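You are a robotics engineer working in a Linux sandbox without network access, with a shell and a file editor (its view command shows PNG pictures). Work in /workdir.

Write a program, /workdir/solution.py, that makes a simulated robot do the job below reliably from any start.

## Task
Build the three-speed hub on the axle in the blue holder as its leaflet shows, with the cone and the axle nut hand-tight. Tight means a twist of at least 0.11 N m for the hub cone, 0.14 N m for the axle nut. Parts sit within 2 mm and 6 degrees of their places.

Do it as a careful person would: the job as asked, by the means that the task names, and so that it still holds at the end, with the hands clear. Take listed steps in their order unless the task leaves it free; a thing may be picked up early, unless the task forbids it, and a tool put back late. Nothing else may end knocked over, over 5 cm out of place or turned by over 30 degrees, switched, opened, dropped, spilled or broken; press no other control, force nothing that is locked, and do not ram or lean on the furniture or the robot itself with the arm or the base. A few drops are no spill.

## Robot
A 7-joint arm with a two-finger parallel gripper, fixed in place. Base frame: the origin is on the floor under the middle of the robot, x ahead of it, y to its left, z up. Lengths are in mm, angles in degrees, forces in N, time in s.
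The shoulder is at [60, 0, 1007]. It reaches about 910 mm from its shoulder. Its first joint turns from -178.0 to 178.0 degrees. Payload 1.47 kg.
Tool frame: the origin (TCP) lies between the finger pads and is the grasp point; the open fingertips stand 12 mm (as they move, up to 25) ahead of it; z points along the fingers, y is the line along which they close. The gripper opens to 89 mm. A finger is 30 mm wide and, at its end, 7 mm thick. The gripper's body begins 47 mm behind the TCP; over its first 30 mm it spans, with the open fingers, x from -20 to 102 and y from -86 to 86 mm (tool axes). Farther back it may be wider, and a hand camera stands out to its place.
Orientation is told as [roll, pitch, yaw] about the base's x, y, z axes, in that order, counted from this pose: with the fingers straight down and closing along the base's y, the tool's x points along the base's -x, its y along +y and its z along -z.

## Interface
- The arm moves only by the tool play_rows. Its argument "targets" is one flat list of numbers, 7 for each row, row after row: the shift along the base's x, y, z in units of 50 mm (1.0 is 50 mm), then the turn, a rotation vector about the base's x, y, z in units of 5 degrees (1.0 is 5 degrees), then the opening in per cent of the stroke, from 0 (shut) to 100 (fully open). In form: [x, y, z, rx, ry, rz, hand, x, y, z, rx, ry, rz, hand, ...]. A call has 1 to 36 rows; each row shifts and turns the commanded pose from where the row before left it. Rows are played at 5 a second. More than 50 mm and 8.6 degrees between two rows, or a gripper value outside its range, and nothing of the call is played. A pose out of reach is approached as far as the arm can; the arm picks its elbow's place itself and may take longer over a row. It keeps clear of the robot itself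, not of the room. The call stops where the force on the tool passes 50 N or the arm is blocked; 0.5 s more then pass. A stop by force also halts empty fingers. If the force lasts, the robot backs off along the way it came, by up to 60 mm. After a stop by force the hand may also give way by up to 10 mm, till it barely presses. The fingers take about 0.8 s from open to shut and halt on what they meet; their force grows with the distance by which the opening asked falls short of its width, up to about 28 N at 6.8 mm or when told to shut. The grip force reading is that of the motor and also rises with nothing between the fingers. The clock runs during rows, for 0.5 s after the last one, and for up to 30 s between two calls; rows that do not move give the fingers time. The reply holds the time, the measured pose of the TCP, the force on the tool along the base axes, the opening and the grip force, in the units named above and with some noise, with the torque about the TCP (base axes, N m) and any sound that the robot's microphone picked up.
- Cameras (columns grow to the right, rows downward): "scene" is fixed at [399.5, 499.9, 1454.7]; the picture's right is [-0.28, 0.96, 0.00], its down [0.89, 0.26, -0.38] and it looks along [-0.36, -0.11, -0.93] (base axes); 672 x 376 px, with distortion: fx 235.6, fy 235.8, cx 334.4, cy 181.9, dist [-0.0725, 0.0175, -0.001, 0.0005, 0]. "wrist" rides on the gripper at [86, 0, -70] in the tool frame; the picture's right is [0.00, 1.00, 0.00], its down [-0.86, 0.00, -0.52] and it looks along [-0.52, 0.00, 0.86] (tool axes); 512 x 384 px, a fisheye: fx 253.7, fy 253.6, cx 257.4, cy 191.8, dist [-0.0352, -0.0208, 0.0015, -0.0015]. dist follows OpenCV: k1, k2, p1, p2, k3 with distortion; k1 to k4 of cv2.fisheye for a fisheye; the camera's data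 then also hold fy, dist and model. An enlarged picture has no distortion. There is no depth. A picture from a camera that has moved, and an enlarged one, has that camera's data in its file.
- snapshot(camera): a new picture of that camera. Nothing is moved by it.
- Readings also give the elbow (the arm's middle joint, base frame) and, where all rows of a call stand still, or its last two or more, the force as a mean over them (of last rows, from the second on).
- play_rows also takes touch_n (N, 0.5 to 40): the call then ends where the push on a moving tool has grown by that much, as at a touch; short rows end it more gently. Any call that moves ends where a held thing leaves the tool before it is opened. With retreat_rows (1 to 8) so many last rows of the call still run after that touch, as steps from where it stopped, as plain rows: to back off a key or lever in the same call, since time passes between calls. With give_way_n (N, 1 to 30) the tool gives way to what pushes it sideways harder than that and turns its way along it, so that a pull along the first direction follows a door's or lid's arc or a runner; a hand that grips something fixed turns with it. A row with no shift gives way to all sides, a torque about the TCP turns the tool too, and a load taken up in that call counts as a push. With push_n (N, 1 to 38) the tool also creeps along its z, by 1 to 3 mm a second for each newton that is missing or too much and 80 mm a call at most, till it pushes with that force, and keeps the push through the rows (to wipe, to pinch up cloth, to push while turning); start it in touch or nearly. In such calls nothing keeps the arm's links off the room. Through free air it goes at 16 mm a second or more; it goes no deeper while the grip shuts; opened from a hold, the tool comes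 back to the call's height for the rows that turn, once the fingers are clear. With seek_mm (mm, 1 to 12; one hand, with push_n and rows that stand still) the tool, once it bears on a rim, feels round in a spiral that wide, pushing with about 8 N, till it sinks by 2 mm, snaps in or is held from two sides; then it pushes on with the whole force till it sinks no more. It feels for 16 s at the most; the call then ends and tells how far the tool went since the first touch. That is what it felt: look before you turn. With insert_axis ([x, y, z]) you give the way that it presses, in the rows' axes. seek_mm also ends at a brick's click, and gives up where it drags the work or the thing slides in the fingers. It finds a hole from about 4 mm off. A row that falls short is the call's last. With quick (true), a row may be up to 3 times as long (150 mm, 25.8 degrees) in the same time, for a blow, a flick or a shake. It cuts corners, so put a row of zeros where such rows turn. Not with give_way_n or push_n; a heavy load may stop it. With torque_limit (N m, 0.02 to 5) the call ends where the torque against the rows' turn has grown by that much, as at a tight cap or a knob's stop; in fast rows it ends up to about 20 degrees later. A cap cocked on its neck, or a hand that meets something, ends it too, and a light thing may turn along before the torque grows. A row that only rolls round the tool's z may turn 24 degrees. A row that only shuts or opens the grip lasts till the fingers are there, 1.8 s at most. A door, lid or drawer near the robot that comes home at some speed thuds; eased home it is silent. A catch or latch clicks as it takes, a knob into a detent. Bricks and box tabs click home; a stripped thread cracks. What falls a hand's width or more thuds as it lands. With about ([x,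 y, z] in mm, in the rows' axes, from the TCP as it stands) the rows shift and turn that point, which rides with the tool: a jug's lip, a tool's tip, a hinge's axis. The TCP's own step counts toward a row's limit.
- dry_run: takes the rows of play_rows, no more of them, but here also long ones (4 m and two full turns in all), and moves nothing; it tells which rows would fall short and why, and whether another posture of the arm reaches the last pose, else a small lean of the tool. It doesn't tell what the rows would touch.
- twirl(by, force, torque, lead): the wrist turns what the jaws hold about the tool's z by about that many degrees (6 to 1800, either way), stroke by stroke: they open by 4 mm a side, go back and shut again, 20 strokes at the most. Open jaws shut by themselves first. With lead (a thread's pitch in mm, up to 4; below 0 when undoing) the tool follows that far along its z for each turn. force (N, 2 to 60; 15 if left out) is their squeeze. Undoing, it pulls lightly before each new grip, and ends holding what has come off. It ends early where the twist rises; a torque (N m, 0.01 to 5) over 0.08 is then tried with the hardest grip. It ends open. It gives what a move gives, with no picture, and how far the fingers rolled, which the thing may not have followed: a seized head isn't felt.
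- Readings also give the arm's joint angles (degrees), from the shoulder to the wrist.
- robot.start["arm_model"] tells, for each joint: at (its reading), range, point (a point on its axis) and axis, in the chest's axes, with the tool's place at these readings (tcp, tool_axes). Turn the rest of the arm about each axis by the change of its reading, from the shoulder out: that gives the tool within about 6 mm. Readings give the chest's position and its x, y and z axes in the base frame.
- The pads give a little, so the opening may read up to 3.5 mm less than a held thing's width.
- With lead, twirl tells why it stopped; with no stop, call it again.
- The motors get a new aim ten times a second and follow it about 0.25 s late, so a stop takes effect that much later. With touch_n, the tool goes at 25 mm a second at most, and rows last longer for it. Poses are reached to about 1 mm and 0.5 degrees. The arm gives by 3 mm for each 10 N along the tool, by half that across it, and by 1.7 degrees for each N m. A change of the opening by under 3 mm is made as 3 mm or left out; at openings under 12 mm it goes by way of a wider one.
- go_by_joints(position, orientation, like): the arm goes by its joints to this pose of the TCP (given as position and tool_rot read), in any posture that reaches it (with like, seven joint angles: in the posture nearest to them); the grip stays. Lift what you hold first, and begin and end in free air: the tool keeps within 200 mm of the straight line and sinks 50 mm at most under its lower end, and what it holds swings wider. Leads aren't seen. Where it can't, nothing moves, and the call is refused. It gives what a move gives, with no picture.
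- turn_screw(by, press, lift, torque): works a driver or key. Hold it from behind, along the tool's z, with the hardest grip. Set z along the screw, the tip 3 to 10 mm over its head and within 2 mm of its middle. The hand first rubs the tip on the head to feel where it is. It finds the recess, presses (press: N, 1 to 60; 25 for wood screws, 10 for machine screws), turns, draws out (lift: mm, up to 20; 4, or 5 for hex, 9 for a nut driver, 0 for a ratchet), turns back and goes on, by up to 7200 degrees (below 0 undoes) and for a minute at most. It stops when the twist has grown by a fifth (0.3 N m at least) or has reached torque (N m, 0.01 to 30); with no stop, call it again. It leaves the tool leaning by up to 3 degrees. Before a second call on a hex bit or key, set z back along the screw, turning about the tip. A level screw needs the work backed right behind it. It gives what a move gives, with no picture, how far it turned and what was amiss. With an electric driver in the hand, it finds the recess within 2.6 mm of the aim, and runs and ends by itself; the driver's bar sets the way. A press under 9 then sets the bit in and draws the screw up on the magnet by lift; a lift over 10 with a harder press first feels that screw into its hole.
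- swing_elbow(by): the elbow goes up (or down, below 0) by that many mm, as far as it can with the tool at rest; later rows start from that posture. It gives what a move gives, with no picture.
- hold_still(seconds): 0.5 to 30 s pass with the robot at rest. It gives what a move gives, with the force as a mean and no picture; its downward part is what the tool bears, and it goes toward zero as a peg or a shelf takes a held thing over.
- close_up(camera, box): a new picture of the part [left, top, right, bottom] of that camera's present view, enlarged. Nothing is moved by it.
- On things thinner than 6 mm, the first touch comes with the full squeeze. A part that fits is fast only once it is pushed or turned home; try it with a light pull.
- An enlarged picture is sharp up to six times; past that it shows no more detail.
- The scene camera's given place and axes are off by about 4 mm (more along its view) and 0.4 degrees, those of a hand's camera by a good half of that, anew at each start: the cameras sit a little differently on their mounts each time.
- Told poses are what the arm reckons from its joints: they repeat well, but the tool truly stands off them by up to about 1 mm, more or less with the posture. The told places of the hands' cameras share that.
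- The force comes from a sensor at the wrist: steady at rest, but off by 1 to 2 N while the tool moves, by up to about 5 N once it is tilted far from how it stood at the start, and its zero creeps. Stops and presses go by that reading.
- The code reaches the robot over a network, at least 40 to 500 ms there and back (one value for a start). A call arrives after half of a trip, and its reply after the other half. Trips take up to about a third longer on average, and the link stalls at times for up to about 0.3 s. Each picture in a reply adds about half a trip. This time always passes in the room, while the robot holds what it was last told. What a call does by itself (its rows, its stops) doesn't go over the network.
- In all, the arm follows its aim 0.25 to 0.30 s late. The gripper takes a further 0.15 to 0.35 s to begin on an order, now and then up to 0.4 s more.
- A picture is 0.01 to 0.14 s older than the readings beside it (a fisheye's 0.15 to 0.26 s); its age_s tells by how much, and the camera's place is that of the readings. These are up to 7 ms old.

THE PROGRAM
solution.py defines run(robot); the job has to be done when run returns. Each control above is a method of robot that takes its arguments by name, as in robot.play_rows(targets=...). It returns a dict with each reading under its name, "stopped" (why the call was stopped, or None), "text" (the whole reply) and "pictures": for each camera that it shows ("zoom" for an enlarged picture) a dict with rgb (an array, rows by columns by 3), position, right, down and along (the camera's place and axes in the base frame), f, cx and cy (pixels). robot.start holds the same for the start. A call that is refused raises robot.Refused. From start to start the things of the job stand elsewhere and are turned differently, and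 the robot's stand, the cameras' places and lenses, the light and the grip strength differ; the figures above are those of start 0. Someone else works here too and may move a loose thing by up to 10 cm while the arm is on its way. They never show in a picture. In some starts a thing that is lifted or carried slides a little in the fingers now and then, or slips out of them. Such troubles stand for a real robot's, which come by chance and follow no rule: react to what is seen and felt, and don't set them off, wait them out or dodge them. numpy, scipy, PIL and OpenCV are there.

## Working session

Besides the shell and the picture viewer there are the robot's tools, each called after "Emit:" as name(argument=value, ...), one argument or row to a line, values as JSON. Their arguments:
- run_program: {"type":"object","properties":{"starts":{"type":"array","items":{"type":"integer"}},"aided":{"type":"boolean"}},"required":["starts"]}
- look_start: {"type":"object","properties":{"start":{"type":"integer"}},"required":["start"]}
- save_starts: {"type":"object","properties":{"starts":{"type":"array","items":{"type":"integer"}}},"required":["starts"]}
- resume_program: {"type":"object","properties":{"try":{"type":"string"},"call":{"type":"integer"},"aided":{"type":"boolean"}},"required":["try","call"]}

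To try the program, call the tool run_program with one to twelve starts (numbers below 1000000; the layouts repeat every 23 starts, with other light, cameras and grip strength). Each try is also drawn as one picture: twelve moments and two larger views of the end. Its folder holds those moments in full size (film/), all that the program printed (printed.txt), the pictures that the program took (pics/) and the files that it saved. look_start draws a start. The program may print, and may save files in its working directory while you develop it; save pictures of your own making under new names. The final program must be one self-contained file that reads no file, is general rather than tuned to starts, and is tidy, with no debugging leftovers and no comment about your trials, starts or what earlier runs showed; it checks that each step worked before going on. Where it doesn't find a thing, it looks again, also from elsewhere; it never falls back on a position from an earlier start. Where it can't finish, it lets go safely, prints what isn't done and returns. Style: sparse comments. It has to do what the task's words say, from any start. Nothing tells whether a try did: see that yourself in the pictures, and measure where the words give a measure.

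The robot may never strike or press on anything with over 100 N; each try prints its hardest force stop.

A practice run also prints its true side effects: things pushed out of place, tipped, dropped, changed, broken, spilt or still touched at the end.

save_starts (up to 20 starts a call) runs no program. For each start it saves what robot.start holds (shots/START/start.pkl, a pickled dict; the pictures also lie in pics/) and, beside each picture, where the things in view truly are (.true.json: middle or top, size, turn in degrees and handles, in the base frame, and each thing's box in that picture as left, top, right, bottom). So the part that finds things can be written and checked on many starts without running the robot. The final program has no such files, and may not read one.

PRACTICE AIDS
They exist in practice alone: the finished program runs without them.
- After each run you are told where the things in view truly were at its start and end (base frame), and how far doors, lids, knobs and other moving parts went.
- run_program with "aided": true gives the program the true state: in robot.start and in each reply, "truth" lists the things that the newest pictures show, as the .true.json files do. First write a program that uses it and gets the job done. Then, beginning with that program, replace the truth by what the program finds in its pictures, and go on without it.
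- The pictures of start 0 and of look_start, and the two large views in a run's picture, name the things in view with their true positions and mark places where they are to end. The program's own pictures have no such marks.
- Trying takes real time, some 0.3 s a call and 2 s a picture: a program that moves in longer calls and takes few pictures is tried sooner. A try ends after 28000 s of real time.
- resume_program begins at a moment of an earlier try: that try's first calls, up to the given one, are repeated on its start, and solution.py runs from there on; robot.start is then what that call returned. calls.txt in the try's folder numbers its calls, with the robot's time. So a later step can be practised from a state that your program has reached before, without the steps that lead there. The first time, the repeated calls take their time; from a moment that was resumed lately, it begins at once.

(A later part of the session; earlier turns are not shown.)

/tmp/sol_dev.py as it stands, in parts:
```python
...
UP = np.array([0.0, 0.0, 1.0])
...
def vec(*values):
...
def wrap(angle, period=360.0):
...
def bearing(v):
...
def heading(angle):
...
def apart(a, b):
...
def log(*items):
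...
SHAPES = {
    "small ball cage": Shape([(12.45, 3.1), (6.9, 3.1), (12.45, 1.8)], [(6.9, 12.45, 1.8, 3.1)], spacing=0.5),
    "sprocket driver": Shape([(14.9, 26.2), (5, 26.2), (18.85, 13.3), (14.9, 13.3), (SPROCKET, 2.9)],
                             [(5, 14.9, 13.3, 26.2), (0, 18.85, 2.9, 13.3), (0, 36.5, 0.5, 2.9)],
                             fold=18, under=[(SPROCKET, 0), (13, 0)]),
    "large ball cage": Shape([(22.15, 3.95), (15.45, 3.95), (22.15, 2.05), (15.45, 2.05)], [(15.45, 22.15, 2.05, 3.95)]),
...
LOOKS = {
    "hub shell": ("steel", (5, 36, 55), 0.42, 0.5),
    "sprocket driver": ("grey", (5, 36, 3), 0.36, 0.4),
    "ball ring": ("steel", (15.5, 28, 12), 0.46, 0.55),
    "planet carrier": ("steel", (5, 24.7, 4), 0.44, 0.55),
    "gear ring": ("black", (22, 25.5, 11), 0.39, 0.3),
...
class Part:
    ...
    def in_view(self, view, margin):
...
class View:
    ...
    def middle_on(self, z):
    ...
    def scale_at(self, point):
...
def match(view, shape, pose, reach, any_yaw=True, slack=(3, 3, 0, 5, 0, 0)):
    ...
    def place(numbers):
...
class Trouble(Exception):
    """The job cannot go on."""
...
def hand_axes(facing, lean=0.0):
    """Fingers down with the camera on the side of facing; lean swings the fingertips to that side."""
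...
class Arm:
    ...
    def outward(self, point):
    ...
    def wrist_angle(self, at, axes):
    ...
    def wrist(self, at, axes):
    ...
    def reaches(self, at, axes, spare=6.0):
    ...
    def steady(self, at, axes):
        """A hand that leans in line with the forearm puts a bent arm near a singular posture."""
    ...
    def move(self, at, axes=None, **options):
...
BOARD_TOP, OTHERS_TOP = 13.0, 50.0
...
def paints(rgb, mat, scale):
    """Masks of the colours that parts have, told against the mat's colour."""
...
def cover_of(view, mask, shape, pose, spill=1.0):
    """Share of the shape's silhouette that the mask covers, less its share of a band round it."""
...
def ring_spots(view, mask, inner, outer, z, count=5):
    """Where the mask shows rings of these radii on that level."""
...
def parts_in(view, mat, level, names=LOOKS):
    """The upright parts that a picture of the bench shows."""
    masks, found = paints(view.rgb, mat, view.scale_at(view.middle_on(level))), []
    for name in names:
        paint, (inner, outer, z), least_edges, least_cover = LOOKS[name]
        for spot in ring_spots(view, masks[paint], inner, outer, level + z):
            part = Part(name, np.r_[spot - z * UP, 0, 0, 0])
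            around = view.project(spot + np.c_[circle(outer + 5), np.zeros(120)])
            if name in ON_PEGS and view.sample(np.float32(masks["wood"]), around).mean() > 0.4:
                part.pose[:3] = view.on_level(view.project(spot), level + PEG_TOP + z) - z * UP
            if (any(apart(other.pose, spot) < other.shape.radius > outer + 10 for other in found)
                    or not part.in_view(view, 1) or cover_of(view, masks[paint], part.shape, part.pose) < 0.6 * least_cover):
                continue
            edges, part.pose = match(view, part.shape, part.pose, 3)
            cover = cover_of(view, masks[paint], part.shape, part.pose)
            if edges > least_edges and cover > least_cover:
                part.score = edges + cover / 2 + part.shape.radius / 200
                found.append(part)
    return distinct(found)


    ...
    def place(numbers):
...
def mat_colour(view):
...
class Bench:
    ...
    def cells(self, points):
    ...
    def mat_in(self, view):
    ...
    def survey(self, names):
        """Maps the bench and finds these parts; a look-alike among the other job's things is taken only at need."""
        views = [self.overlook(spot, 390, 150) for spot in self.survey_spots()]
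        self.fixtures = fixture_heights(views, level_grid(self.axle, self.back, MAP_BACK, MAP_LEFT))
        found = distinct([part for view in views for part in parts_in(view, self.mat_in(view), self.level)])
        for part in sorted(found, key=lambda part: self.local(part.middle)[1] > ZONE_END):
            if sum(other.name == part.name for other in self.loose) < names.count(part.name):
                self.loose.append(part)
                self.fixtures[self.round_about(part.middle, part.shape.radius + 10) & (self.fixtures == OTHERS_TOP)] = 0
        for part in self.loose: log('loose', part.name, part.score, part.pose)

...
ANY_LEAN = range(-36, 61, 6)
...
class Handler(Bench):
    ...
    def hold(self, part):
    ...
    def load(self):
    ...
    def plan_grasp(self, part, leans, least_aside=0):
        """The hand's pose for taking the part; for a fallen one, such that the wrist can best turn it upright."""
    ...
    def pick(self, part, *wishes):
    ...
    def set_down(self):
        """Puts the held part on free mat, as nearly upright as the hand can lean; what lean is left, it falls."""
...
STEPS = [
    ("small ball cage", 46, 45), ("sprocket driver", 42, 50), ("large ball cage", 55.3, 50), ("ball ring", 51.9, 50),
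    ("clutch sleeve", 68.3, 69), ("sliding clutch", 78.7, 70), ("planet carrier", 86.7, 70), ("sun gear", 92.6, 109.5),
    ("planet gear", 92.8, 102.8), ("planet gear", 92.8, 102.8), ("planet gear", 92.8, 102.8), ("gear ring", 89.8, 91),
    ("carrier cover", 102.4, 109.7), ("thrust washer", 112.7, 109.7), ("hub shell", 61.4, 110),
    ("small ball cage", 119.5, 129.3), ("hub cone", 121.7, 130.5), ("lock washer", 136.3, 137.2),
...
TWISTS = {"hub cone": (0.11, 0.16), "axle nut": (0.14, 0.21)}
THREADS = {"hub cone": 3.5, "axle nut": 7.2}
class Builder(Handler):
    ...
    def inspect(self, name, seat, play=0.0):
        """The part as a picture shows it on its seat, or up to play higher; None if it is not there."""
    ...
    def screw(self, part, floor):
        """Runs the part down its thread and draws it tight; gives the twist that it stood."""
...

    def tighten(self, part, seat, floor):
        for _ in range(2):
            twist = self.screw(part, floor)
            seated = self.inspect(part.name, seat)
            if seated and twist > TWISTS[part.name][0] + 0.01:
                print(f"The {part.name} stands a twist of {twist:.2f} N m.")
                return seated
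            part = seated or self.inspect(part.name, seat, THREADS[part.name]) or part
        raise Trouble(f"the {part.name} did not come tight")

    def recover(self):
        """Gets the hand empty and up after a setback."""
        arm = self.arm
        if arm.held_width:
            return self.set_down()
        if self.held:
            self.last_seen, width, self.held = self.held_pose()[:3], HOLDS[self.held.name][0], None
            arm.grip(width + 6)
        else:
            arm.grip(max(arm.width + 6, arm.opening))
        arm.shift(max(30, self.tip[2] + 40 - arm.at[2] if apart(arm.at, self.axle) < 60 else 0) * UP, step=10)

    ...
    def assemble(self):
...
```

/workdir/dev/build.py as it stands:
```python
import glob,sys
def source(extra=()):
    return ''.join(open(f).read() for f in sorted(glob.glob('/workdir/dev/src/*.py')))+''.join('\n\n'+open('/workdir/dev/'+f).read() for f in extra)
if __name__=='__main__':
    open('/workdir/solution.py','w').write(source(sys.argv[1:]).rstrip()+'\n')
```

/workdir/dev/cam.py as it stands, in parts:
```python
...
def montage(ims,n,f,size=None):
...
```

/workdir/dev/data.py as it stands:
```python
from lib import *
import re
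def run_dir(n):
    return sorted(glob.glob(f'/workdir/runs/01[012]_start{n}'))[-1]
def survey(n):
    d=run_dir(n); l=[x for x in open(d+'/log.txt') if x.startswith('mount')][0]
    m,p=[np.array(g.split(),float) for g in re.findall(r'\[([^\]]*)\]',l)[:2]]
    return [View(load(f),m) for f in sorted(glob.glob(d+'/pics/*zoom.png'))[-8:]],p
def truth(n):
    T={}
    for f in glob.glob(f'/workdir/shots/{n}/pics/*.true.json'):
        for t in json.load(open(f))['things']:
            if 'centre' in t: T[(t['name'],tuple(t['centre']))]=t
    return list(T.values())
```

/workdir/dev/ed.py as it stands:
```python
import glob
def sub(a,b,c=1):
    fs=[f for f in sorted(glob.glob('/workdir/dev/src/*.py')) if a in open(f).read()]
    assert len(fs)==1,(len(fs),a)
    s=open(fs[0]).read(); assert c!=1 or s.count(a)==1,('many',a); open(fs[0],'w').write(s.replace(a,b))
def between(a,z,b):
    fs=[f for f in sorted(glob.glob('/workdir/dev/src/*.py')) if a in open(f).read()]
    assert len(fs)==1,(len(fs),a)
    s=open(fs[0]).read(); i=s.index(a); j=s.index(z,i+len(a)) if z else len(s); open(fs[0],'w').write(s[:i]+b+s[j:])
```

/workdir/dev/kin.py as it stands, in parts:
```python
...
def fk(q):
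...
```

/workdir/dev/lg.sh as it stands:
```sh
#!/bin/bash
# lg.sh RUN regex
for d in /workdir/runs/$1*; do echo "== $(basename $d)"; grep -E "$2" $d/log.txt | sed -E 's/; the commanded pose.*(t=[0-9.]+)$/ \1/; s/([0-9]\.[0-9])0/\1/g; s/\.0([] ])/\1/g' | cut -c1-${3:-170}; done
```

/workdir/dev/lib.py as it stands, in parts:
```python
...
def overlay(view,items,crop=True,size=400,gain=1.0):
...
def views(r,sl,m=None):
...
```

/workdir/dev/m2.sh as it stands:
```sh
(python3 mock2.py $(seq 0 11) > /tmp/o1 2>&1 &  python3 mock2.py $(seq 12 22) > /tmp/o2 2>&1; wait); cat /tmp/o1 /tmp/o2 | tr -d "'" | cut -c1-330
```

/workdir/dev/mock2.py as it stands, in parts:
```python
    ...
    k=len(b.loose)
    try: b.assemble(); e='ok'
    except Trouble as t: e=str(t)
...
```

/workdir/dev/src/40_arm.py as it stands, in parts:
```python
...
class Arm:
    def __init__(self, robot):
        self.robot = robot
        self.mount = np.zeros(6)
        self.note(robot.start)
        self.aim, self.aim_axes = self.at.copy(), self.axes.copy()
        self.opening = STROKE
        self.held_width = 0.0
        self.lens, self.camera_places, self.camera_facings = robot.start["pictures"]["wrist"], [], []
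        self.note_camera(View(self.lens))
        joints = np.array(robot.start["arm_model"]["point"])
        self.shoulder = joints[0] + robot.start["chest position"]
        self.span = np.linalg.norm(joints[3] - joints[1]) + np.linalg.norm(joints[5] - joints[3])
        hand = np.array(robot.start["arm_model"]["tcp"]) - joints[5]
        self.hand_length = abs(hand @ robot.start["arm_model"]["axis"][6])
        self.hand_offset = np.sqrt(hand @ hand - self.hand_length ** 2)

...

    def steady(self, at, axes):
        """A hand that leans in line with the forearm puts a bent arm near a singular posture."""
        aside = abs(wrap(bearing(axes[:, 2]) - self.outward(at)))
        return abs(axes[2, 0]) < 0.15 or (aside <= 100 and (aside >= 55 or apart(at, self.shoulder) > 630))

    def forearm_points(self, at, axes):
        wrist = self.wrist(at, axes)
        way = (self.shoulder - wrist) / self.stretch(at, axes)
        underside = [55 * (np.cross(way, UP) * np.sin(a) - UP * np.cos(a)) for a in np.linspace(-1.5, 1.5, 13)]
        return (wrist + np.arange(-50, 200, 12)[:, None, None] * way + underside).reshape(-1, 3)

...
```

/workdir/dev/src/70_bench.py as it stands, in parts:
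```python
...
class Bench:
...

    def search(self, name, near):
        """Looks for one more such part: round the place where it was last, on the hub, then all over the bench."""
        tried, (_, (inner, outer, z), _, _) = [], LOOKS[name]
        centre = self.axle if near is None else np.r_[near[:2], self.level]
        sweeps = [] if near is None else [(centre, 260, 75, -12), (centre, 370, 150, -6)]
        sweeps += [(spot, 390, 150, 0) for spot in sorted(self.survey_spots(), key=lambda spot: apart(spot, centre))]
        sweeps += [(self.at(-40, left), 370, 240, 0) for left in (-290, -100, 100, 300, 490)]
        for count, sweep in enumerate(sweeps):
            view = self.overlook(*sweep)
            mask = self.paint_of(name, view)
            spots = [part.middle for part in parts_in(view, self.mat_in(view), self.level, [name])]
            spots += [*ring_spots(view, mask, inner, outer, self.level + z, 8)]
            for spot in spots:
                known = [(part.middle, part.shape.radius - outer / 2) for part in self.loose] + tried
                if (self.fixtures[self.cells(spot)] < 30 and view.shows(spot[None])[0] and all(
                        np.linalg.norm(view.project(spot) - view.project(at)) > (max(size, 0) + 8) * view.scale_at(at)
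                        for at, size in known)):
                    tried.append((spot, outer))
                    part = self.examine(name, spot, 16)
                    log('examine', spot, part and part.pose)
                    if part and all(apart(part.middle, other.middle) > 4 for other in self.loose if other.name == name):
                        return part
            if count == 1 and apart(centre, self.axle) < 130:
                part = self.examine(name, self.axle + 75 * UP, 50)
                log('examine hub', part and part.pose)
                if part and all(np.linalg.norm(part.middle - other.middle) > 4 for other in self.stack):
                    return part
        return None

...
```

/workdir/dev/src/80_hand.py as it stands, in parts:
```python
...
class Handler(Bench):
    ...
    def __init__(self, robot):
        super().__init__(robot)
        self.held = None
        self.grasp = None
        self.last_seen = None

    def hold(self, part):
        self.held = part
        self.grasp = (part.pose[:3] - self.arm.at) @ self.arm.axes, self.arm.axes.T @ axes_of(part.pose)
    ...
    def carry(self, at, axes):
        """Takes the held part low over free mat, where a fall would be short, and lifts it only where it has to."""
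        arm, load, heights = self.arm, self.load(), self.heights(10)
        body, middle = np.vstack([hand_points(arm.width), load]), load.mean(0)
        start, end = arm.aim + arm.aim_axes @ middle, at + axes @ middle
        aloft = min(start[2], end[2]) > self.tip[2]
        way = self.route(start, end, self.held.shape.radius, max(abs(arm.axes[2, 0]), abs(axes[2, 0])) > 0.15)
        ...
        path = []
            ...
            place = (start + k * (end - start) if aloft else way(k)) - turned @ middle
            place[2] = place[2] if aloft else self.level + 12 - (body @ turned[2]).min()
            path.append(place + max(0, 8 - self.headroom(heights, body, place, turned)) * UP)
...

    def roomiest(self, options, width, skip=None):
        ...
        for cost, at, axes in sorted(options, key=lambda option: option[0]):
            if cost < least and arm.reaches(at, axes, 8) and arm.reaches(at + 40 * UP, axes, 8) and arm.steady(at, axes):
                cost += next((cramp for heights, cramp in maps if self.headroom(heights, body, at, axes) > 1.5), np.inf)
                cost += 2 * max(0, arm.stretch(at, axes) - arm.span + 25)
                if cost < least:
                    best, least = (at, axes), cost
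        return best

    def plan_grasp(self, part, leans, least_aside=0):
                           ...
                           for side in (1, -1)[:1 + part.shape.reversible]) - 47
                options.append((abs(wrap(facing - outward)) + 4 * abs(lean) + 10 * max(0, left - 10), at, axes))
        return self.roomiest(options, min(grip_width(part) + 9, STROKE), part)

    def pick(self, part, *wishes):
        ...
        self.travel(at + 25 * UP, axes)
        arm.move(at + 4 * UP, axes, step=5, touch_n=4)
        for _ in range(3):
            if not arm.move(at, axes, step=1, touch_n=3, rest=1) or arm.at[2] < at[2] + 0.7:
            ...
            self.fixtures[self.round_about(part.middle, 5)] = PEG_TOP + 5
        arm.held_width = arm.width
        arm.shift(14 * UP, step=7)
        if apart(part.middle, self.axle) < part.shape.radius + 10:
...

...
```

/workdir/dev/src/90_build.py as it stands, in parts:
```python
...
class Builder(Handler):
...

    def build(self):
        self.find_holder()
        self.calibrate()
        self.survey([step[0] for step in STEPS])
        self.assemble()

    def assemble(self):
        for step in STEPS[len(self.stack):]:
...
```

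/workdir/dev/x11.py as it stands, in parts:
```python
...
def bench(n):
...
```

```bash
cd /workdir/dev; cat > x12.py <<'E'
from kin import *
class R: start=pickle.load(open('/workdir/shots/6/start.pkl','rb'))
arm=Arm(R)
def ik(at,axes):
    def res(x):
        q=np.insert(x,2,0); t,J,P,A=fk(np.r_[q,0]); return np.r_[t+[0,0,1007]-at,300*(A[6]-axes[:,2])]
    best=None
    for q5 in (0,):
        s=least_squares(res,[0,10,130,q5,30]); q=np.r_[np.insert(s.x,2,0),0]
    return q,np.linalg.svd(fk(q)[1])[1][-1],s.cost
for z in (765,920):
  for r in (400,480,560,640,720):
    print(z,r,end=': ')
    for aside,lean in ((0,0),(0,12),(0,24),(0,36),(0,48),(0,60),(30,24),(30,42),(60,24),(60,42),(180,30)):
        at=vec(60+r,0,z); ax=hand_axes(aside,lean); q,s,c=ik(at,ax); print('%3.0f/%3.0f/%3.0f'%(q[1],q[5],1000*s) if c<1 else '     -     ',end=' ')
    print()
for q in ([24,-3.5,-3.3,148,-4,-2.6,3],[87,1,0,146,-3,-6,3],[83,-4,5,154,2,-7,-2],[83,8,3,138,-3,-4,2],[85,20,1,120,-3,1,2],[81,1,6,139,0,11,-1]): print(q,round(1000*np.linalg.svd(fk(q)[1])[1][-1]))
E
python3 x12.py
```

```text
765 400:  10/ 26/205   8/  7/100  10/-15/ 79  19/-41/136  33/-67/135  50/-91/150   9/ 10/ 63   9/ 28/118  10/ 25/118  13/ 41/155  29/ 68/177 
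765 480:  21/ 32/194  18/ 13/166  18/ -8/102  24/-31/143  33/-54/176  46/-76/183  18/ 11/ 82  18/ 25/126  20/ 28/157  23/ 41/184  41/ 77/141 
765 560:  33/ 40/167  29/ 20/187  28/ -0/148  30/-22/146  37/-43/183  47/-63/207  28/ 14/121  28/ 22/124  31/ 32/172  32/ 42/180  60/ 92/ 78 
765 640:  47/ 51/125  40/ 29/154  38/  9/175  39/-12/162  44/-33/181  51/-52/195  39/ 20/152  38/ 20/120  42/ 39/148  43/ 44/155      -      
765 720:  72/ 71/ 31  56/ 42/102  50/ 19/135  49/ -2/154  52/-21/165  58/-40/166  52/ 29/123  50/ 21/117  58/ 49/ 96  58/ 49/111      -      
920 400: -10/ 54/202 -18/ 39/200 -24/ 22/170 -26/  3/134 -22/-21/ 86  -7/-51/ 94 -22/ 30/162 -24/ 23/ 89 -15/ 46/197 -14/ 52/182  14/ 90/167 
920 480:   5/ 56/184  -2/ 39/199  -7/ 21/165  -9/  0/ 64  -5/-22/ 64   5/-47/125  -6/ 29/179  -8/ 22/108  -0/ 46/198   1/ 50/203  30/ 97/127 
920 560:  19/ 61/155  12/ 42/177   7/ 23/176   5/  3/ 62   8/-19/ 62  15/-41/137   9/ 32/183   6/ 22/125  14/ 49/176  14/ 51/185  54/113/ 44 
920 640:  36/ 70/108  27/ 49/144  21/ 28/168  18/  8/124  19/-13/ 88  24/-34/141  22/ 37/160  19/ 24/140  28/ 54/142  27/ 53/157      -      
920 720:      -       45/ 60/ 86  36/ 37/128  32/ 15/154  31/ -6/131  35/-26/144  38/ 45/118  33/ 27/137  47/ 64/ 83  44/ 58/111      -      
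[24, -3.5, -3.3, 148, -4, -2.6, 3] 33
[87, 1, 0, 146, -3, -6, 3] 10
[83, -4, 5, 154, 2, -7, -2] 21
[83, 8, 3, 138, -3, -4, 2] 45
[85, 20, 1, 120, -3, 1, 2] 107
[81, 1, 6, 139, 0, 11, -1] 102
```

```bash
cd /workdir/dev; python3 - <<'E'
from ed import *
between("    def steady(self","    def forearm_points",'''    def steady(self, at, axes):
        """With the upper arm upright and the hand in line with the forearm, the arm is near a singular posture."""
        stretch, to_wrist = self.stretch(at, axes), self.wrist(at, axes) - self.shoulder
        spread = np.arccos(min(1, (self.upper_arm ** 2 + stretch ** 2 - self.forearm ** 2) / (2 * self.upper_arm * stretch)))
        rise = np.arcsin(to_wrist[2] / stretch) + spread
        forearm = to_wrist - self.upper_arm * (np.cos(rise) * heading(bearing(to_wrist)) + np.sin(rise) * UP)
        bend = np.arccos(np.clip(forearm @ axes[:, 2] / np.linalg.norm(forearm), -1, 1))
        return np.hypot(np.degrees(rise) - 80, np.degrees(bend)) > 19

''')
sub("        self.span = np.linalg.norm(joints[3] - joints[1]) + np.linalg.norm(joints[5] - joints[3])\n","        self.upper_arm, self.forearm = np.linalg.norm(joints[[3, 5]] - joints[[1, 3]], axis=1)\n        self.span = self.upper_arm + self.forearm\n")
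sub("            if cost < least and arm.reaches(at, axes, 8) and arm.reaches(at + 40 * UP, axes, 8) and arm.steady(at, axes):",
"            if cost < least and all(arm.reaches(place, axes, 8) and arm.steady(place, axes) for place in (at, at + 40 * UP)):")
sub("                cost += 2 * max(0, arm.stretch(at, axes) - arm.span + 25)\n","                cost += 2 * max(0, arm.stretch(at, axes) - arm.span + 25) + 80 * (not arm.steady(at + 160 * UP, axes))\n")
E
cat > x13.py <<'E'
from x11 import *
for n in (15,13):
    b,V=bench(n); print(apart(b.axle,b.arm.shoulder), b.back-b.arm.outward(b.axle))
    b.loose=[]; b.stack=[Part(s[0],np.r_[b.axle+s[1]*UP,0,0,0]) for s in STEPS[:18]]
    for back in (105,85,65,50,25,0,-25,-50,-65,-85):
        row=[]
        for left in (100,80,62,30,0,-30,-62,-80):
            if abs(back)<45 and abs(left)<60: row.append('   .    '); continue
            p=Part('sun gear',np.r_[b.at(back,left),0,0,0]); pl=b.plan_grasp(p,ANY_LEAN)
            row.append('%4.0f/%3.0f'%(-b.arm.wrist_angle(*pl),np.degrees(np.arcsin(pl[1][2,0]))) if pl else '  XXXX  ')
        print(*row)
E
time python3 x13.py
```

```text
575.2998637232587 17.121633944156677
  -0/ 18  -42/  6  -42/  6  -40/  0  -50/  0  -39/ -6  -30/  0  -31/  6
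 -40/  0   50/  0   58/ -6   64/-18 -120/ 30  -28/-12  -20/  0  -20/  0
  -0/  0   38/ -6   47/-12 -116/ 48   XXXX    116/ 48  -19/-12  -10/ -6
  10/  0   58/ -6   42/-30   XXXX     XXXX     XXXX    -27/-18  -29/ -6
  48/ -6  -63/ 36 -101/ 54    .        .        .      118/ 54  -51/-30
  58/ -6  -64/ 36 -102/ 54    .        .        .      127/ 54  -42/-30
 -32/  6  -86/ 36  -93/ 54    .        .        .      127/ 54  -42/-30
 -11/  6   12/ 24  -28/ 36  -17/ 54   XXXX     62/ 60   75/ 36  -87/ -6
 -10/  0   -0/ 12  -28/ 36   -0/ 54   31/ 48   53/ 36   27/ 36   42/  6
  -0/ 12   -0/  0   22/ 12  -52/ 30  -37/ 24  -12/ 24   22/ 12   -0/  0
609.2636752671211 -18.41444247784816
  -0/ 12   -0/ 12   10/  6   62/  6   50/  0  -60/  0   40/  0   40/  0
  -0/  6  -41/  6  -10/  0   XXXX     99/ 60  -72/-24  -20/  0   -0/  0
  -0/  0   -0/  0 -102/ 36   XXXX     XXXX    106/ 48  -47/-12  -29/ -6
  10/  0   29/ -6  -95/ 42   XXXX     XXXX     XXXX    -60/-30  -68/ -6
  19/ -6   55/-18 -109/ 60    .        .        .      100/ 54   62/ 36
  28/-12   60/-30 -123/ 42    .        .        .      101/ 54   85/ 36
  48/ -6   51/-30 -119/ 60    .        .        .       92/ 54   72/ 30
  20/  0   66/-12  -74/ 36  -60/ 60   XXXX     -0/ 60   27/ 36  -12/ 24
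  -0/  0  -42/  6  -25/ 30  -52/ 36  -30/ 48   16/ 54  -13/ 30   -0/  6
  -0/  0  -10/  0  -21/  6   -0/ 24   36/ 24  -51/ 30  -22/ 12  -11/  6
real	3m4.386s
user	2m52.047s
sys	0m2.324s
```

```bash
cd /workdir/dev; python3 - <<'E'
from ed import *
sub("self.level + 12 - (body @ turned[2]).min()","self.level + 17 - (body @ turned[2]).min()")
sub('''            spots = [part.middle for part in parts_in(view, self.mat_in(view), self.level, [name])]
''','''            spots = [part.middle for part in self.take_stock(view) if part.name == name]
''')
sub("    def search(self, name, near):",'''    def take_stock(self, view):
        """The upright parts in a picture; those that were moved get their new place."""
        seen = parts_in(view, self.mat_in(view), self.level)
        for part in self.loose:
            like = [other for other in seen if other.name == part.name and apart(other.pose, part.pose) < 125]
            if like and part.name not in ("planet gear", "small ball cage"):
                nearest = min(like, key=lambda other: apart(other.pose, part.pose))
                if apart(nearest.pose, part.pose) > 5 and self.fixtures[self.cells(nearest.middle)] < OTHERS_TOP:
                    part.pose = nearest.pose
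        return seen

    def search(self, name, near):''')
sub("        self.last_seen = None\n\n    def hold(","        self.last_seen = None\n        self.tried_in_vain = []\n\n    def hold(")
sub("                options.append((abs(wrap(facing - outward)) + 4 * abs(lean) + 10 * max(0, left - 10), at, axes))",
'''                cost = abs(wrap(facing - outward)) + 4 * abs(lean) + 10 * max(0, left - 10)
                options.append((cost + 200 * sum(abs(axes[:, 1] @ tried) > 0.85 for tried in self.tried_in_vain), at, axes))''')
sub("        arm.move(at + 4 * UP, axes, step=5, touch_n=4)\n","        self.tried_in_vain.append(axes[:, 1])\n        arm.move(at + 4 * UP, axes, step=5, touch_n=4)\n")
sub("        arm.held_width = arm.width\n","        arm.held_width, self.tried_in_vain = arm.width, []\n")
sub('''    def build(self):
''','''    def clear_holder(self):
        """Moves aside the parts that the growing hub would keep the hand from."""
        hub = [Part(name, np.r_[self.axle + seat * UP, 0, 0, 0]) for name, seat, _ in STEPS]
        for part in [part for part in self.loose if apart(part.pose, self.axle) < 110]:
            self.stack = hub[:max(count for count, other in enumerate(hub) if other.name == part.name)]
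            hemmed_in, self.stack = not self.plan_grasp(part, range(-24, 31, 6)), []
            if hemmed_in and self.plan_grasp(part, ANY_LEAN):
                try:
                    self.pick(part, ANY_LEAN)
                    self.set_down()
                except Setback as setback:
                    print(f"{part.name}: {setback}")
                    self.recover()

    def build(self):
''')
sub("        self.assemble()\n\n    def assemble","        self.clear_holder()\n        self.assemble()\n\n    def assemble")
E
bash m2.sh
```

```text
0 19 ok 736 driver:30 cage:24 ring:12 clutch:24 gear:12 {}
1 19 ok 699 carrier:24 gear:-6 cone:18 {}
2 19 ok 742 gear:6 gear:12 ring:6 shell:24 cone:18 {}
3 19 ok 693 driver:6 clutch:24 carrier:24 {}
4 19 ok 727 driver:24 gear:6 ring:18 cover:30 {}
5 19 ok 661 carrier:48 {}
6 19 ok 660 clutch:12 {}
7 19 ok 742 cage:6 ring:36 carrier:42 gear:24 cover:6 {}
8 19 ok 689 sleeve:30 carrier:6 {}
9 19 ok 708 carrier:30 gear:18 nut:-18 {}
10 19 ok 685 sleeve:6 gear:18 {}
11 19 ok 697 cage:36 carrier:6 nut:-12 {}
12 19 ok 696 carrier:30 gear:30 cone:24 {}
13 19 the hand cannot get at the sun gear 281 driver:6 ring:0 carrier:30 {}
14 19 ok 699 sleeve:24 carrier:30 cone:-6 {}
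15 19 ok 673 nut:54 {}
16 19 ok 713 sleeve:54 gear:6 cone:-18 {}
17 19 ok 678 driver:18 carrier:42 {}
18 19 ok 728 gear:12 gear:36 cover:6 shell:12 {}
19 19 ok 668 driver:6 {}
20 19 ok 670 cage:0 {}
21 19 ok 677 sleeve:24 carrier:12 {}
22 18 ok 689 gear:18 nut:6 {}
```

```bash
cd /workdir/dev; sed -i 's/try: b.assemble()/try: b.clear_holder(); b.assemble()/' mock2.py; python3 mock2.py 13 15 16; python3 build.py
```

```text
13 19 ok 737 gear:60 driver:6 ring:0 carrier:30 nut:30 {}
15 19 ok 665 nut:42 {}
16 19 ok 713 sleeve:54 gear:6 cone:-18 {}
```

Emit:
run_program(
  starts=[36,39,30],
)

```text
start 36: the program ran to its end; ended at 1315 s after 576 calls; force stops 0; side effects: none; picture: runs/032_start36/film.png
truly, at the start (base frame, mm): small ball cage middle [476.0, 386.0, 761.0], turned -82.0 degrees; sprocket driver middle [638.0, 443.0, 753.0], turned -18.0 degrees; large ball cage middle [553.0, 63.0, 743.0], turned 81.0 degrees; ball ring middle [713.0, 169.0, 747.0], turned -110.0 degrees; clutch sleeve middle [452.0, 196.0, 745.0], turned -50.0 degrees; sliding clutch middle [513.0, -1.0, 744.0], turned -152.0 degrees; planet carrier middle [742.0, 423.0, 751.0], turned -104.0 degrees; sun gear middle [589.0, 191.0, 744.0], turned -116.0 degrees; planet gear middle [750.0, 100.0, 744.0], turned 64.0 degrees; planet gear middle [466.0, 156.0, 744.0], turned -41.0 degrees; gear ring middle [532.0, 172.0, 746.0], turned -91.0 degrees; carrier cover middle [590.0, -17.0, 745.0], turned -122.0 degrees; thrust washer middle [488.0, 295.0, 760.0], turned -82.0 degrees; hub shell middle [725.0, -67.0, 774.0], turned -65.0 degrees; small ball cage middle [482.0, 340.0, 761.0], turned -82.0 degrees; lock washer middle [495.0, 249.0,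 760.0], turned -82.0 degrees
truly, at the end (base frame, mm): sprocket driver middle [640.0, 185.0, 795.0], turned -38.0 degrees; ball ring middle [640.0, 186.0, 799.0], turned -117.0 degrees; hub shell middle [640.0, 186.0, 835.0], turned -41.0 degrees; small ball cage middle [640.0, 186.0, 862.0], turned -124.0 degrees; lock washer middle [640.0, 186.0, 878.0], turned -129.0 degrees; hub cone middle [640.0, 185.0, 869.0], turned -57.0 degrees; axle nut middle [640.0, 185.0, 883.0], turned 121.0 degrees; hub leaflet middle [900.0, 146.0, 873.0], turned -90.0 degrees; long peg board middle [485.0, 317.0, 751.0], turned -82.0 degrees
The hub cone stands a twist of 0.20 N m.
The axle nut stands a twist of 0.33 N m.
The hub is built; the cone and the axle nut are tight.

start 39: the program ran to its end; ended at 1185 s after 589 calls; force stops 0; side effects: none; picture: runs/032_start39/film.png
truly, at the start (base frame, mm): small ball cage middle [163.0, 464.0, 761.0], turned -74.0 degrees; sprocket driver middle [249.0, 608.0, 753.0], turned 46.0 degrees; large ball cage middle [327.0, 412.0, 743.0], turned -98.0 degrees; ball ring middle [274.0, 479.0, 747.0], turned 52.0 degrees; clutch sleeve middle [381.0, 667.0, 745.0], turned -39.0 degrees; sliding clutch middle [326.0, 312.0, 744.0], turned 111.0 degrees; planet carrier middle [528.0, 359.0, 751.0], turned -27.0 degrees; sun gear middle [446.0, 441.0, 744.0], turned 125.0 degrees; planet gear middle [460.0, 58.0, 744.0], turned -72.0 degrees; planet gear middle [335.0, 190.0, 744.0], turned 9.0 degrees; gear ring middle [569.0, 231.0, 746.0], turned -27.0 degrees; carrier cover middle [443.0, 171.0, 745.0], turned -75.0 degrees; thrust washer middle [188.0, 375.0, 760.0], turned -74.0 degrees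; hub shell middle [599.0, 33.0, 774.0], turned -81.0 degrees; small ball cage middle [175.0, 420.0, 761.0], turned -74.0 degrees; lock washer middle [200.0, 331.0, 760.0], turned -74.0 degrees
truly, at the end (base frame, mm): sprocket driver middle [428.0, 336.0, 795.0], turned 16.0 degrees; hub shell middle [428.0, 336.0, 835.0], turned -42.0 degrees; small ball cage middle [428.0, 336.0, 862.0], turned -105.0 degrees; lock washer middle [428.0, 336.0, 878.0], turned -144.0 degrees; hub cone middle [428.0, 336.0, 869.0], turned 135.0 degrees; axle nut middle [428.0, 336.0, 883.0], turned 47.0 degrees; hub leaflet middle [585.0, 515.0, 873.0], turned -47.0 degrees; long peg board middle [181.0, 397.0, 751.0], turned -74.0 degrees
hub cone: the part is not where it was
The hub cone stands a twist of 0.15 N m.
The axle nut stands a twist of 0.23 N m.
The hub is built; the cone and the axle nut are tight.

start 30: the program ran to its end; ended at 1177 s after 588 calls; force stops 0; side effects: none; picture: runs/032_start30/film.png
truly, at the start (base frame, mm): small ball cage middle [437.0, 610.0, 761.0], turned -90.0 degrees; sprocket driver middle [537.0, 472.0, 753.0], turned 154.0 degrees; large ball cage middle [428.0, 364.0, 743.0], turned 116.0 degrees; ball ring middle [646.0, 592.0, 747.0], turned 137.0 degrees; clutch sleeve middle [533.0, 217.0, 745.0], turned -2.0 degrees; sliding clutch middle [551.0, 143.0, 744.0], turned -79.0 degrees; planet carrier middle [549.0, 685.0, 751.0], turned -118.0 degrees; sun gear middle [435.0, 693.0, 744.0], turned -169.0 degrees; gear ring middle [632.0, 411.0, 746.0], turned -179.0 degrees; carrier cover middle [669.0, 327.0, 745.0], turned 58.0 degrees; thrust washer middle [437.0, 518.0, 760.0], turned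 -90.0 degrees; hub shell middle [456.0, 142.0, 774.0], turned 173.0 degrees; small ball cage middle [437.0, 564.0, 761.0], turned -90.0 degrees; lock washer middle [436.0, 472.0, 760.0], turned -90.0 degrees; hub cone middle [399.0, 224.0, 747.0], turned 115.0 degrees; axle nut middle [589.0, 234.0, 744.0], turned 20.0 degrees
truly, at the end (base frame, mm): sprocket driver middle [590.0, 335.0, 795.0], turned 142.0 degrees; ball ring middle [590.0, 335.0, 799.0], turned 115.0 degrees; hub shell middle [589.0, 335.0, 835.0], turned -175.0 degrees; small ball cage middle [589.0, 335.0, 862.0], turned -108.0 degrees; lock washer middle [590.0, 336.0, 878.0], turned -162.0 degrees; hub cone middle [590.0, 335.0, 869.0], turned 114.0 degrees; axle nut middle [590.0, 335.0, 883.0], turned 95.0 degrees; hub leaflet middle [830.0, 345.0, 873.0], turned -95.0 degrees; long peg board middle [437.0, 541.0, 751.0], turned -90.0 degrees
The hub cone stands a twist of 0.20 N m.
The axle nut stands a twist of 0.25 N m.
The hub is built; the cone and the axle nut are tight.
```

```bash
cd /workdir/dev; cat > sm.sh <<'E'
./lg.sh $1 'SETBACK|SLID|touch|fed F|set down|fly failed|examine' 125 | head -${2:-60}
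for d in ../runs/$1*; do grep -E "twist|stroke" $d/log.txt | awk '{ if ($1=="twist") printf "%d ", $2*100+.5; else printf "|%s%d ", substr($2,1,1),$3}'; echo; for k in near shut sight inspect; do grep "^$k" $d/log.txt | python3 -c "
import sys,re
k='$k'; L=[(float(re.findall(r'-?\d+\.\d+',l)[5 if k=='shut' else 0]),i) for i,l in enumerate(sys.stdin)]; print(k,*['%.2f@%d'%x for x in sorted(L)[:3]],end='; ')"; done; echo; done
E
bash sm.sh 032
```

```text
== 032_start30
set down [447.29 276.47 766.65] 6.01 6.01 [0.51 0.33 0.05] [20 19 14 132 -10 23 7]
set down [542.05 484.7 767.61] 36.09 36.09 [0.75 -0.4 -0.01] [39 44 0 103 -39 -5 34]
touch 43.7 1 [2.1 1.4 0.9]
set down [541.61 484.1 767.4] 42.14 42.14 [-0.11 0.2 0.2] [43 45 3 109 6 -17 -7]
set down [529.22 503.66 770.3] 24.15 24.15 [1.28 0.04 0.3] [51 44 -4 96 9 15 -6]
SLID 0.32 [-1.28 -0.02 1.27] [0.05 -0.75 0.08] [] [538.92 310.23 904.96 127.43 0.04 0.06]
set down [641.33 172.13 772.67] 12.05 12.05 [0.07 0.17 0.23] [14 40 -1 92 17 48 -105]
SLID 0.51 [0.82 -0.46 -0.72] [-1.47 2.12 -0.88] [] [533.28 317.52 904.05 -177.54 0.17 0.21]
== 032_start36
set down [630.09 337.99 766.13] 59.9 59.9 [0.91 0.91 -0.03] [27 42 11 105 -121 42 142]
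set down [593.69 432.49 780.63] 6.03 6.03 [0.21 -0.49 -0.03] [13 58 40 72 -41 56 19]
touch 70.4 -0.7 [2.6 0 1]
set down [500.2 49.39 761.45] -0.07 -0.07 [-0.3 0.41 7.45] [9 15 -2 134 1 29 0]
examine [513.98 2.24 747.9] [512.86 0.13 740.1 27.65 0 0]
set down [596.49 418.65 767.44] 30 30 [0.81 -0.05 0.16] [31 43 4 102 -19 4 15]
touch 6.22 -1.7 [1.2 1.1 0.1]
== 032_start39
touch 66.8 -0.8 [2.6 -1.1 0.3]
set down [307.81 624.78 767.21] 60.14 60.14 [-0.11 -0.08 -0.51] [76 53 9 85 -85 64 132]
SLID 0.47 [-0.47 0.31 0.69] [0.09 -0.58 -0.48] [] [406.56 282.42 904.48 115.34 -0.25 0.01]
SETBACK the part is not where it was [38.38 -88.2 70.18] 46.9 None t=695.1
examine [464.44 248.24 747.55] [465.12 248.42 740.3 0 0 0]
set down [484.77 196 771.16] -5.95 -5.95 [0.83 -0.1 -0.06] [30 20 -7 125 12 37 48]
|F240 |F240 |F240 |F239 |T100 10 16 18 |T14 19 21 |T9 |T81 2 1 2 1 2 |F24 |F240 |F240 |F240 |F240 |F240 |F240 |T138 0 2 3 2 2 |F24 |F239 |T185 7 10 9 11 18 14 16 19 24 |T44 23 27 |T9 
near 0.45@11 0.47@10 0.47@13; shut 0.34@10 0.41@2 0.41@15; sight 0.30@10 0.40@7 0.42@11; inspect 0.34@7 0.34@9 0.36@8; 
|F240 |F239 |F240 |F240 |T105 13 17 18 |T14 18 22 |T9 |F240 |F240 |F240 |F240 |F240 |F240 |F240 |F240 |T219 4 7 8 11 14 14 19 17 16 18 23 24 |T59 34 32 |T9 
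near 0.48@11 0.48@13 0.48@14; shut 0.41@15 0.46@3 0.51@0; sight 0.40@10 0.47@11 0.50@5; inspect 0.33@7 0.34@8 0.38@9; 
|F240 |F240 |F240 |F240 |T101 13 9 10 14 16 8 8 10 13 11 11 13 13 9 9 14 |T79 9 12 12 12 14 15 13 10 12 16 10 10 15 12 10 11 |T79 11 15 12 9 8 13 11 10 12 15 11 9 12 11 11 12 |T79 |F240 |F240 |F240 |F240 |F240 |F240 |F240 |F240 |T214 13 11 12 13 19 18 17 22 21 |T44 25 22 |T9 
near 0.45@12 0.46@8 0.53@10; shut 0.41@12 0.44@8 0.46@1; sight 0.38@10 0.48@11 0.49@18; inspect 0.35@20 0.36@9 0.37@7; 
```

```bash
cd /workdir/dev; cat > x14.py <<'E'
from data import *
def why(V,name,xy,level=740):
    paint,(inner,outer,z),le,lc=LOOKS[name]; sh=SHAPES[name]; ims=[]
    for v in V:
        p=Part(name,vec(*xy,level,0,0,0))
        if not p.in_view(v,1): continue
        m=paints(v.rgb,mat_colour(v),v.scale_at(v.middle_on(level)))[paint]; sp=ring_spots(v,m,inner,outer,level+z,30)
        d=[apart(s,xy) for s in sp]; e,pose=match(v,sh,p.pose,3)
        print(name,'rank',np.argmin(d) if d else None,np.round(min(d,default=99),1),'edges %.2f/%.2f cover %.2f/%.2f'%(e,le,cover_of(v,m,sh,pose),lc),[(q.name,round(q.score,2)) for q in parts_in(v,mat_colour(v),level) if apart(q.pose,xy)<20])
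        ims.append(overlay(v,[(sh,pose)],size=250)); r=v.rgb; v.rgb=np.uint8(np.dstack([m]*3)*255); ims.append(overlay(v,[(sh,pose)],size=250)); v.rgb=r
    return ims
if __name__=='__main__':
    ims=why(views('032_start36',slice(6,14)),'sliding clutch',(513,-1))
    ims+=why(survey(22)[0],'sliding clutch',[t for t in truth(22) if t['name']=='sliding clutch'][0]['centre'][:2])
    montage(ims,6,'/tmp/a.png',250)
E
python3 x14.py
```

```text
sliding clutch rank 0 0.3 edges 0.55/0.30 cover 0.82/0.45 []
sliding clutch rank 1 2.1 edges 0.51/0.30 cover 0.80/0.45 [('sun gear', np.float64(0.57))]
sliding clutch rank 1 0.9 edges 0.54/0.30 cover 0.83/0.45 [('sun gear', np.float64(0.52))]
```

View /tmp/a.png

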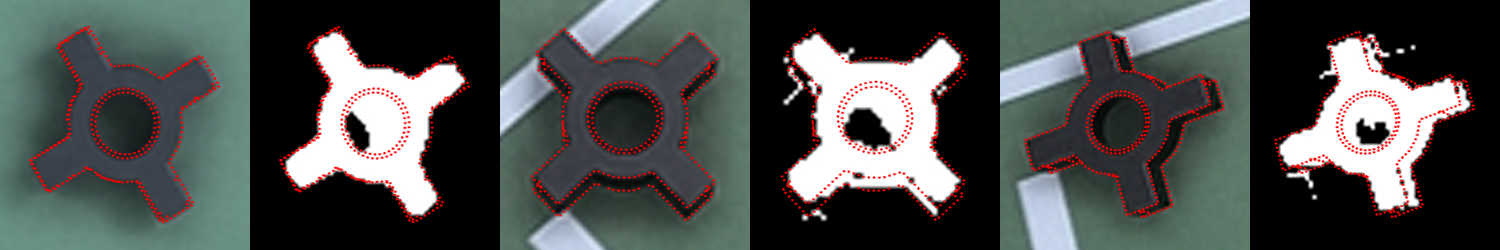

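```bash
cd /workdir/dev; python3 - <<'E'
from ed import *
between("            if (any(apart(other.pose, spot) < other.shape.radius > outer + 10","            edges, part.pose = match",'''            if any(apart(other.pose, spot) < other.shape.radius > outer + 10 for other in found) or not part.in_view(view, 1):
                continue
            if part.shape.fold != 4 and cover_of(view, masks[paint], part.shape, part.pose) < 0.6 * least_cover:
                continue
''')
sub("        for part in self.loose: log(",'''        for name in LOOKS:
            for _ in range(names.count(name) - sum(part.name == name for part in self.loose)):
                part = self.search(name, None)
                self.loose += [part] if part else []
        for part in self.loose: log(''')
between("    def tighten(self","    def recover",'''    def tighten(self, part, seat, floor):
        for spare in (0.02, 0.0):
            twist = self.screw(part, floor)
            seated = self.inspect(part.name, seat)
            if seated and twist > TWISTS[part.name][0] + spare:
                print(f"The {part.name} stands a twist of {twist:.2f} N m.")
                return seated
            part = seated or self.inspect(part.name, seat, THREADS[part.name]) or part
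        raise Trouble(f"the {part.name} did not come tight")

''')
E
python3 mock2.py 22; python3 build.py
```

```text
22 19 ok 684 gear:18 nut:6 {}
```

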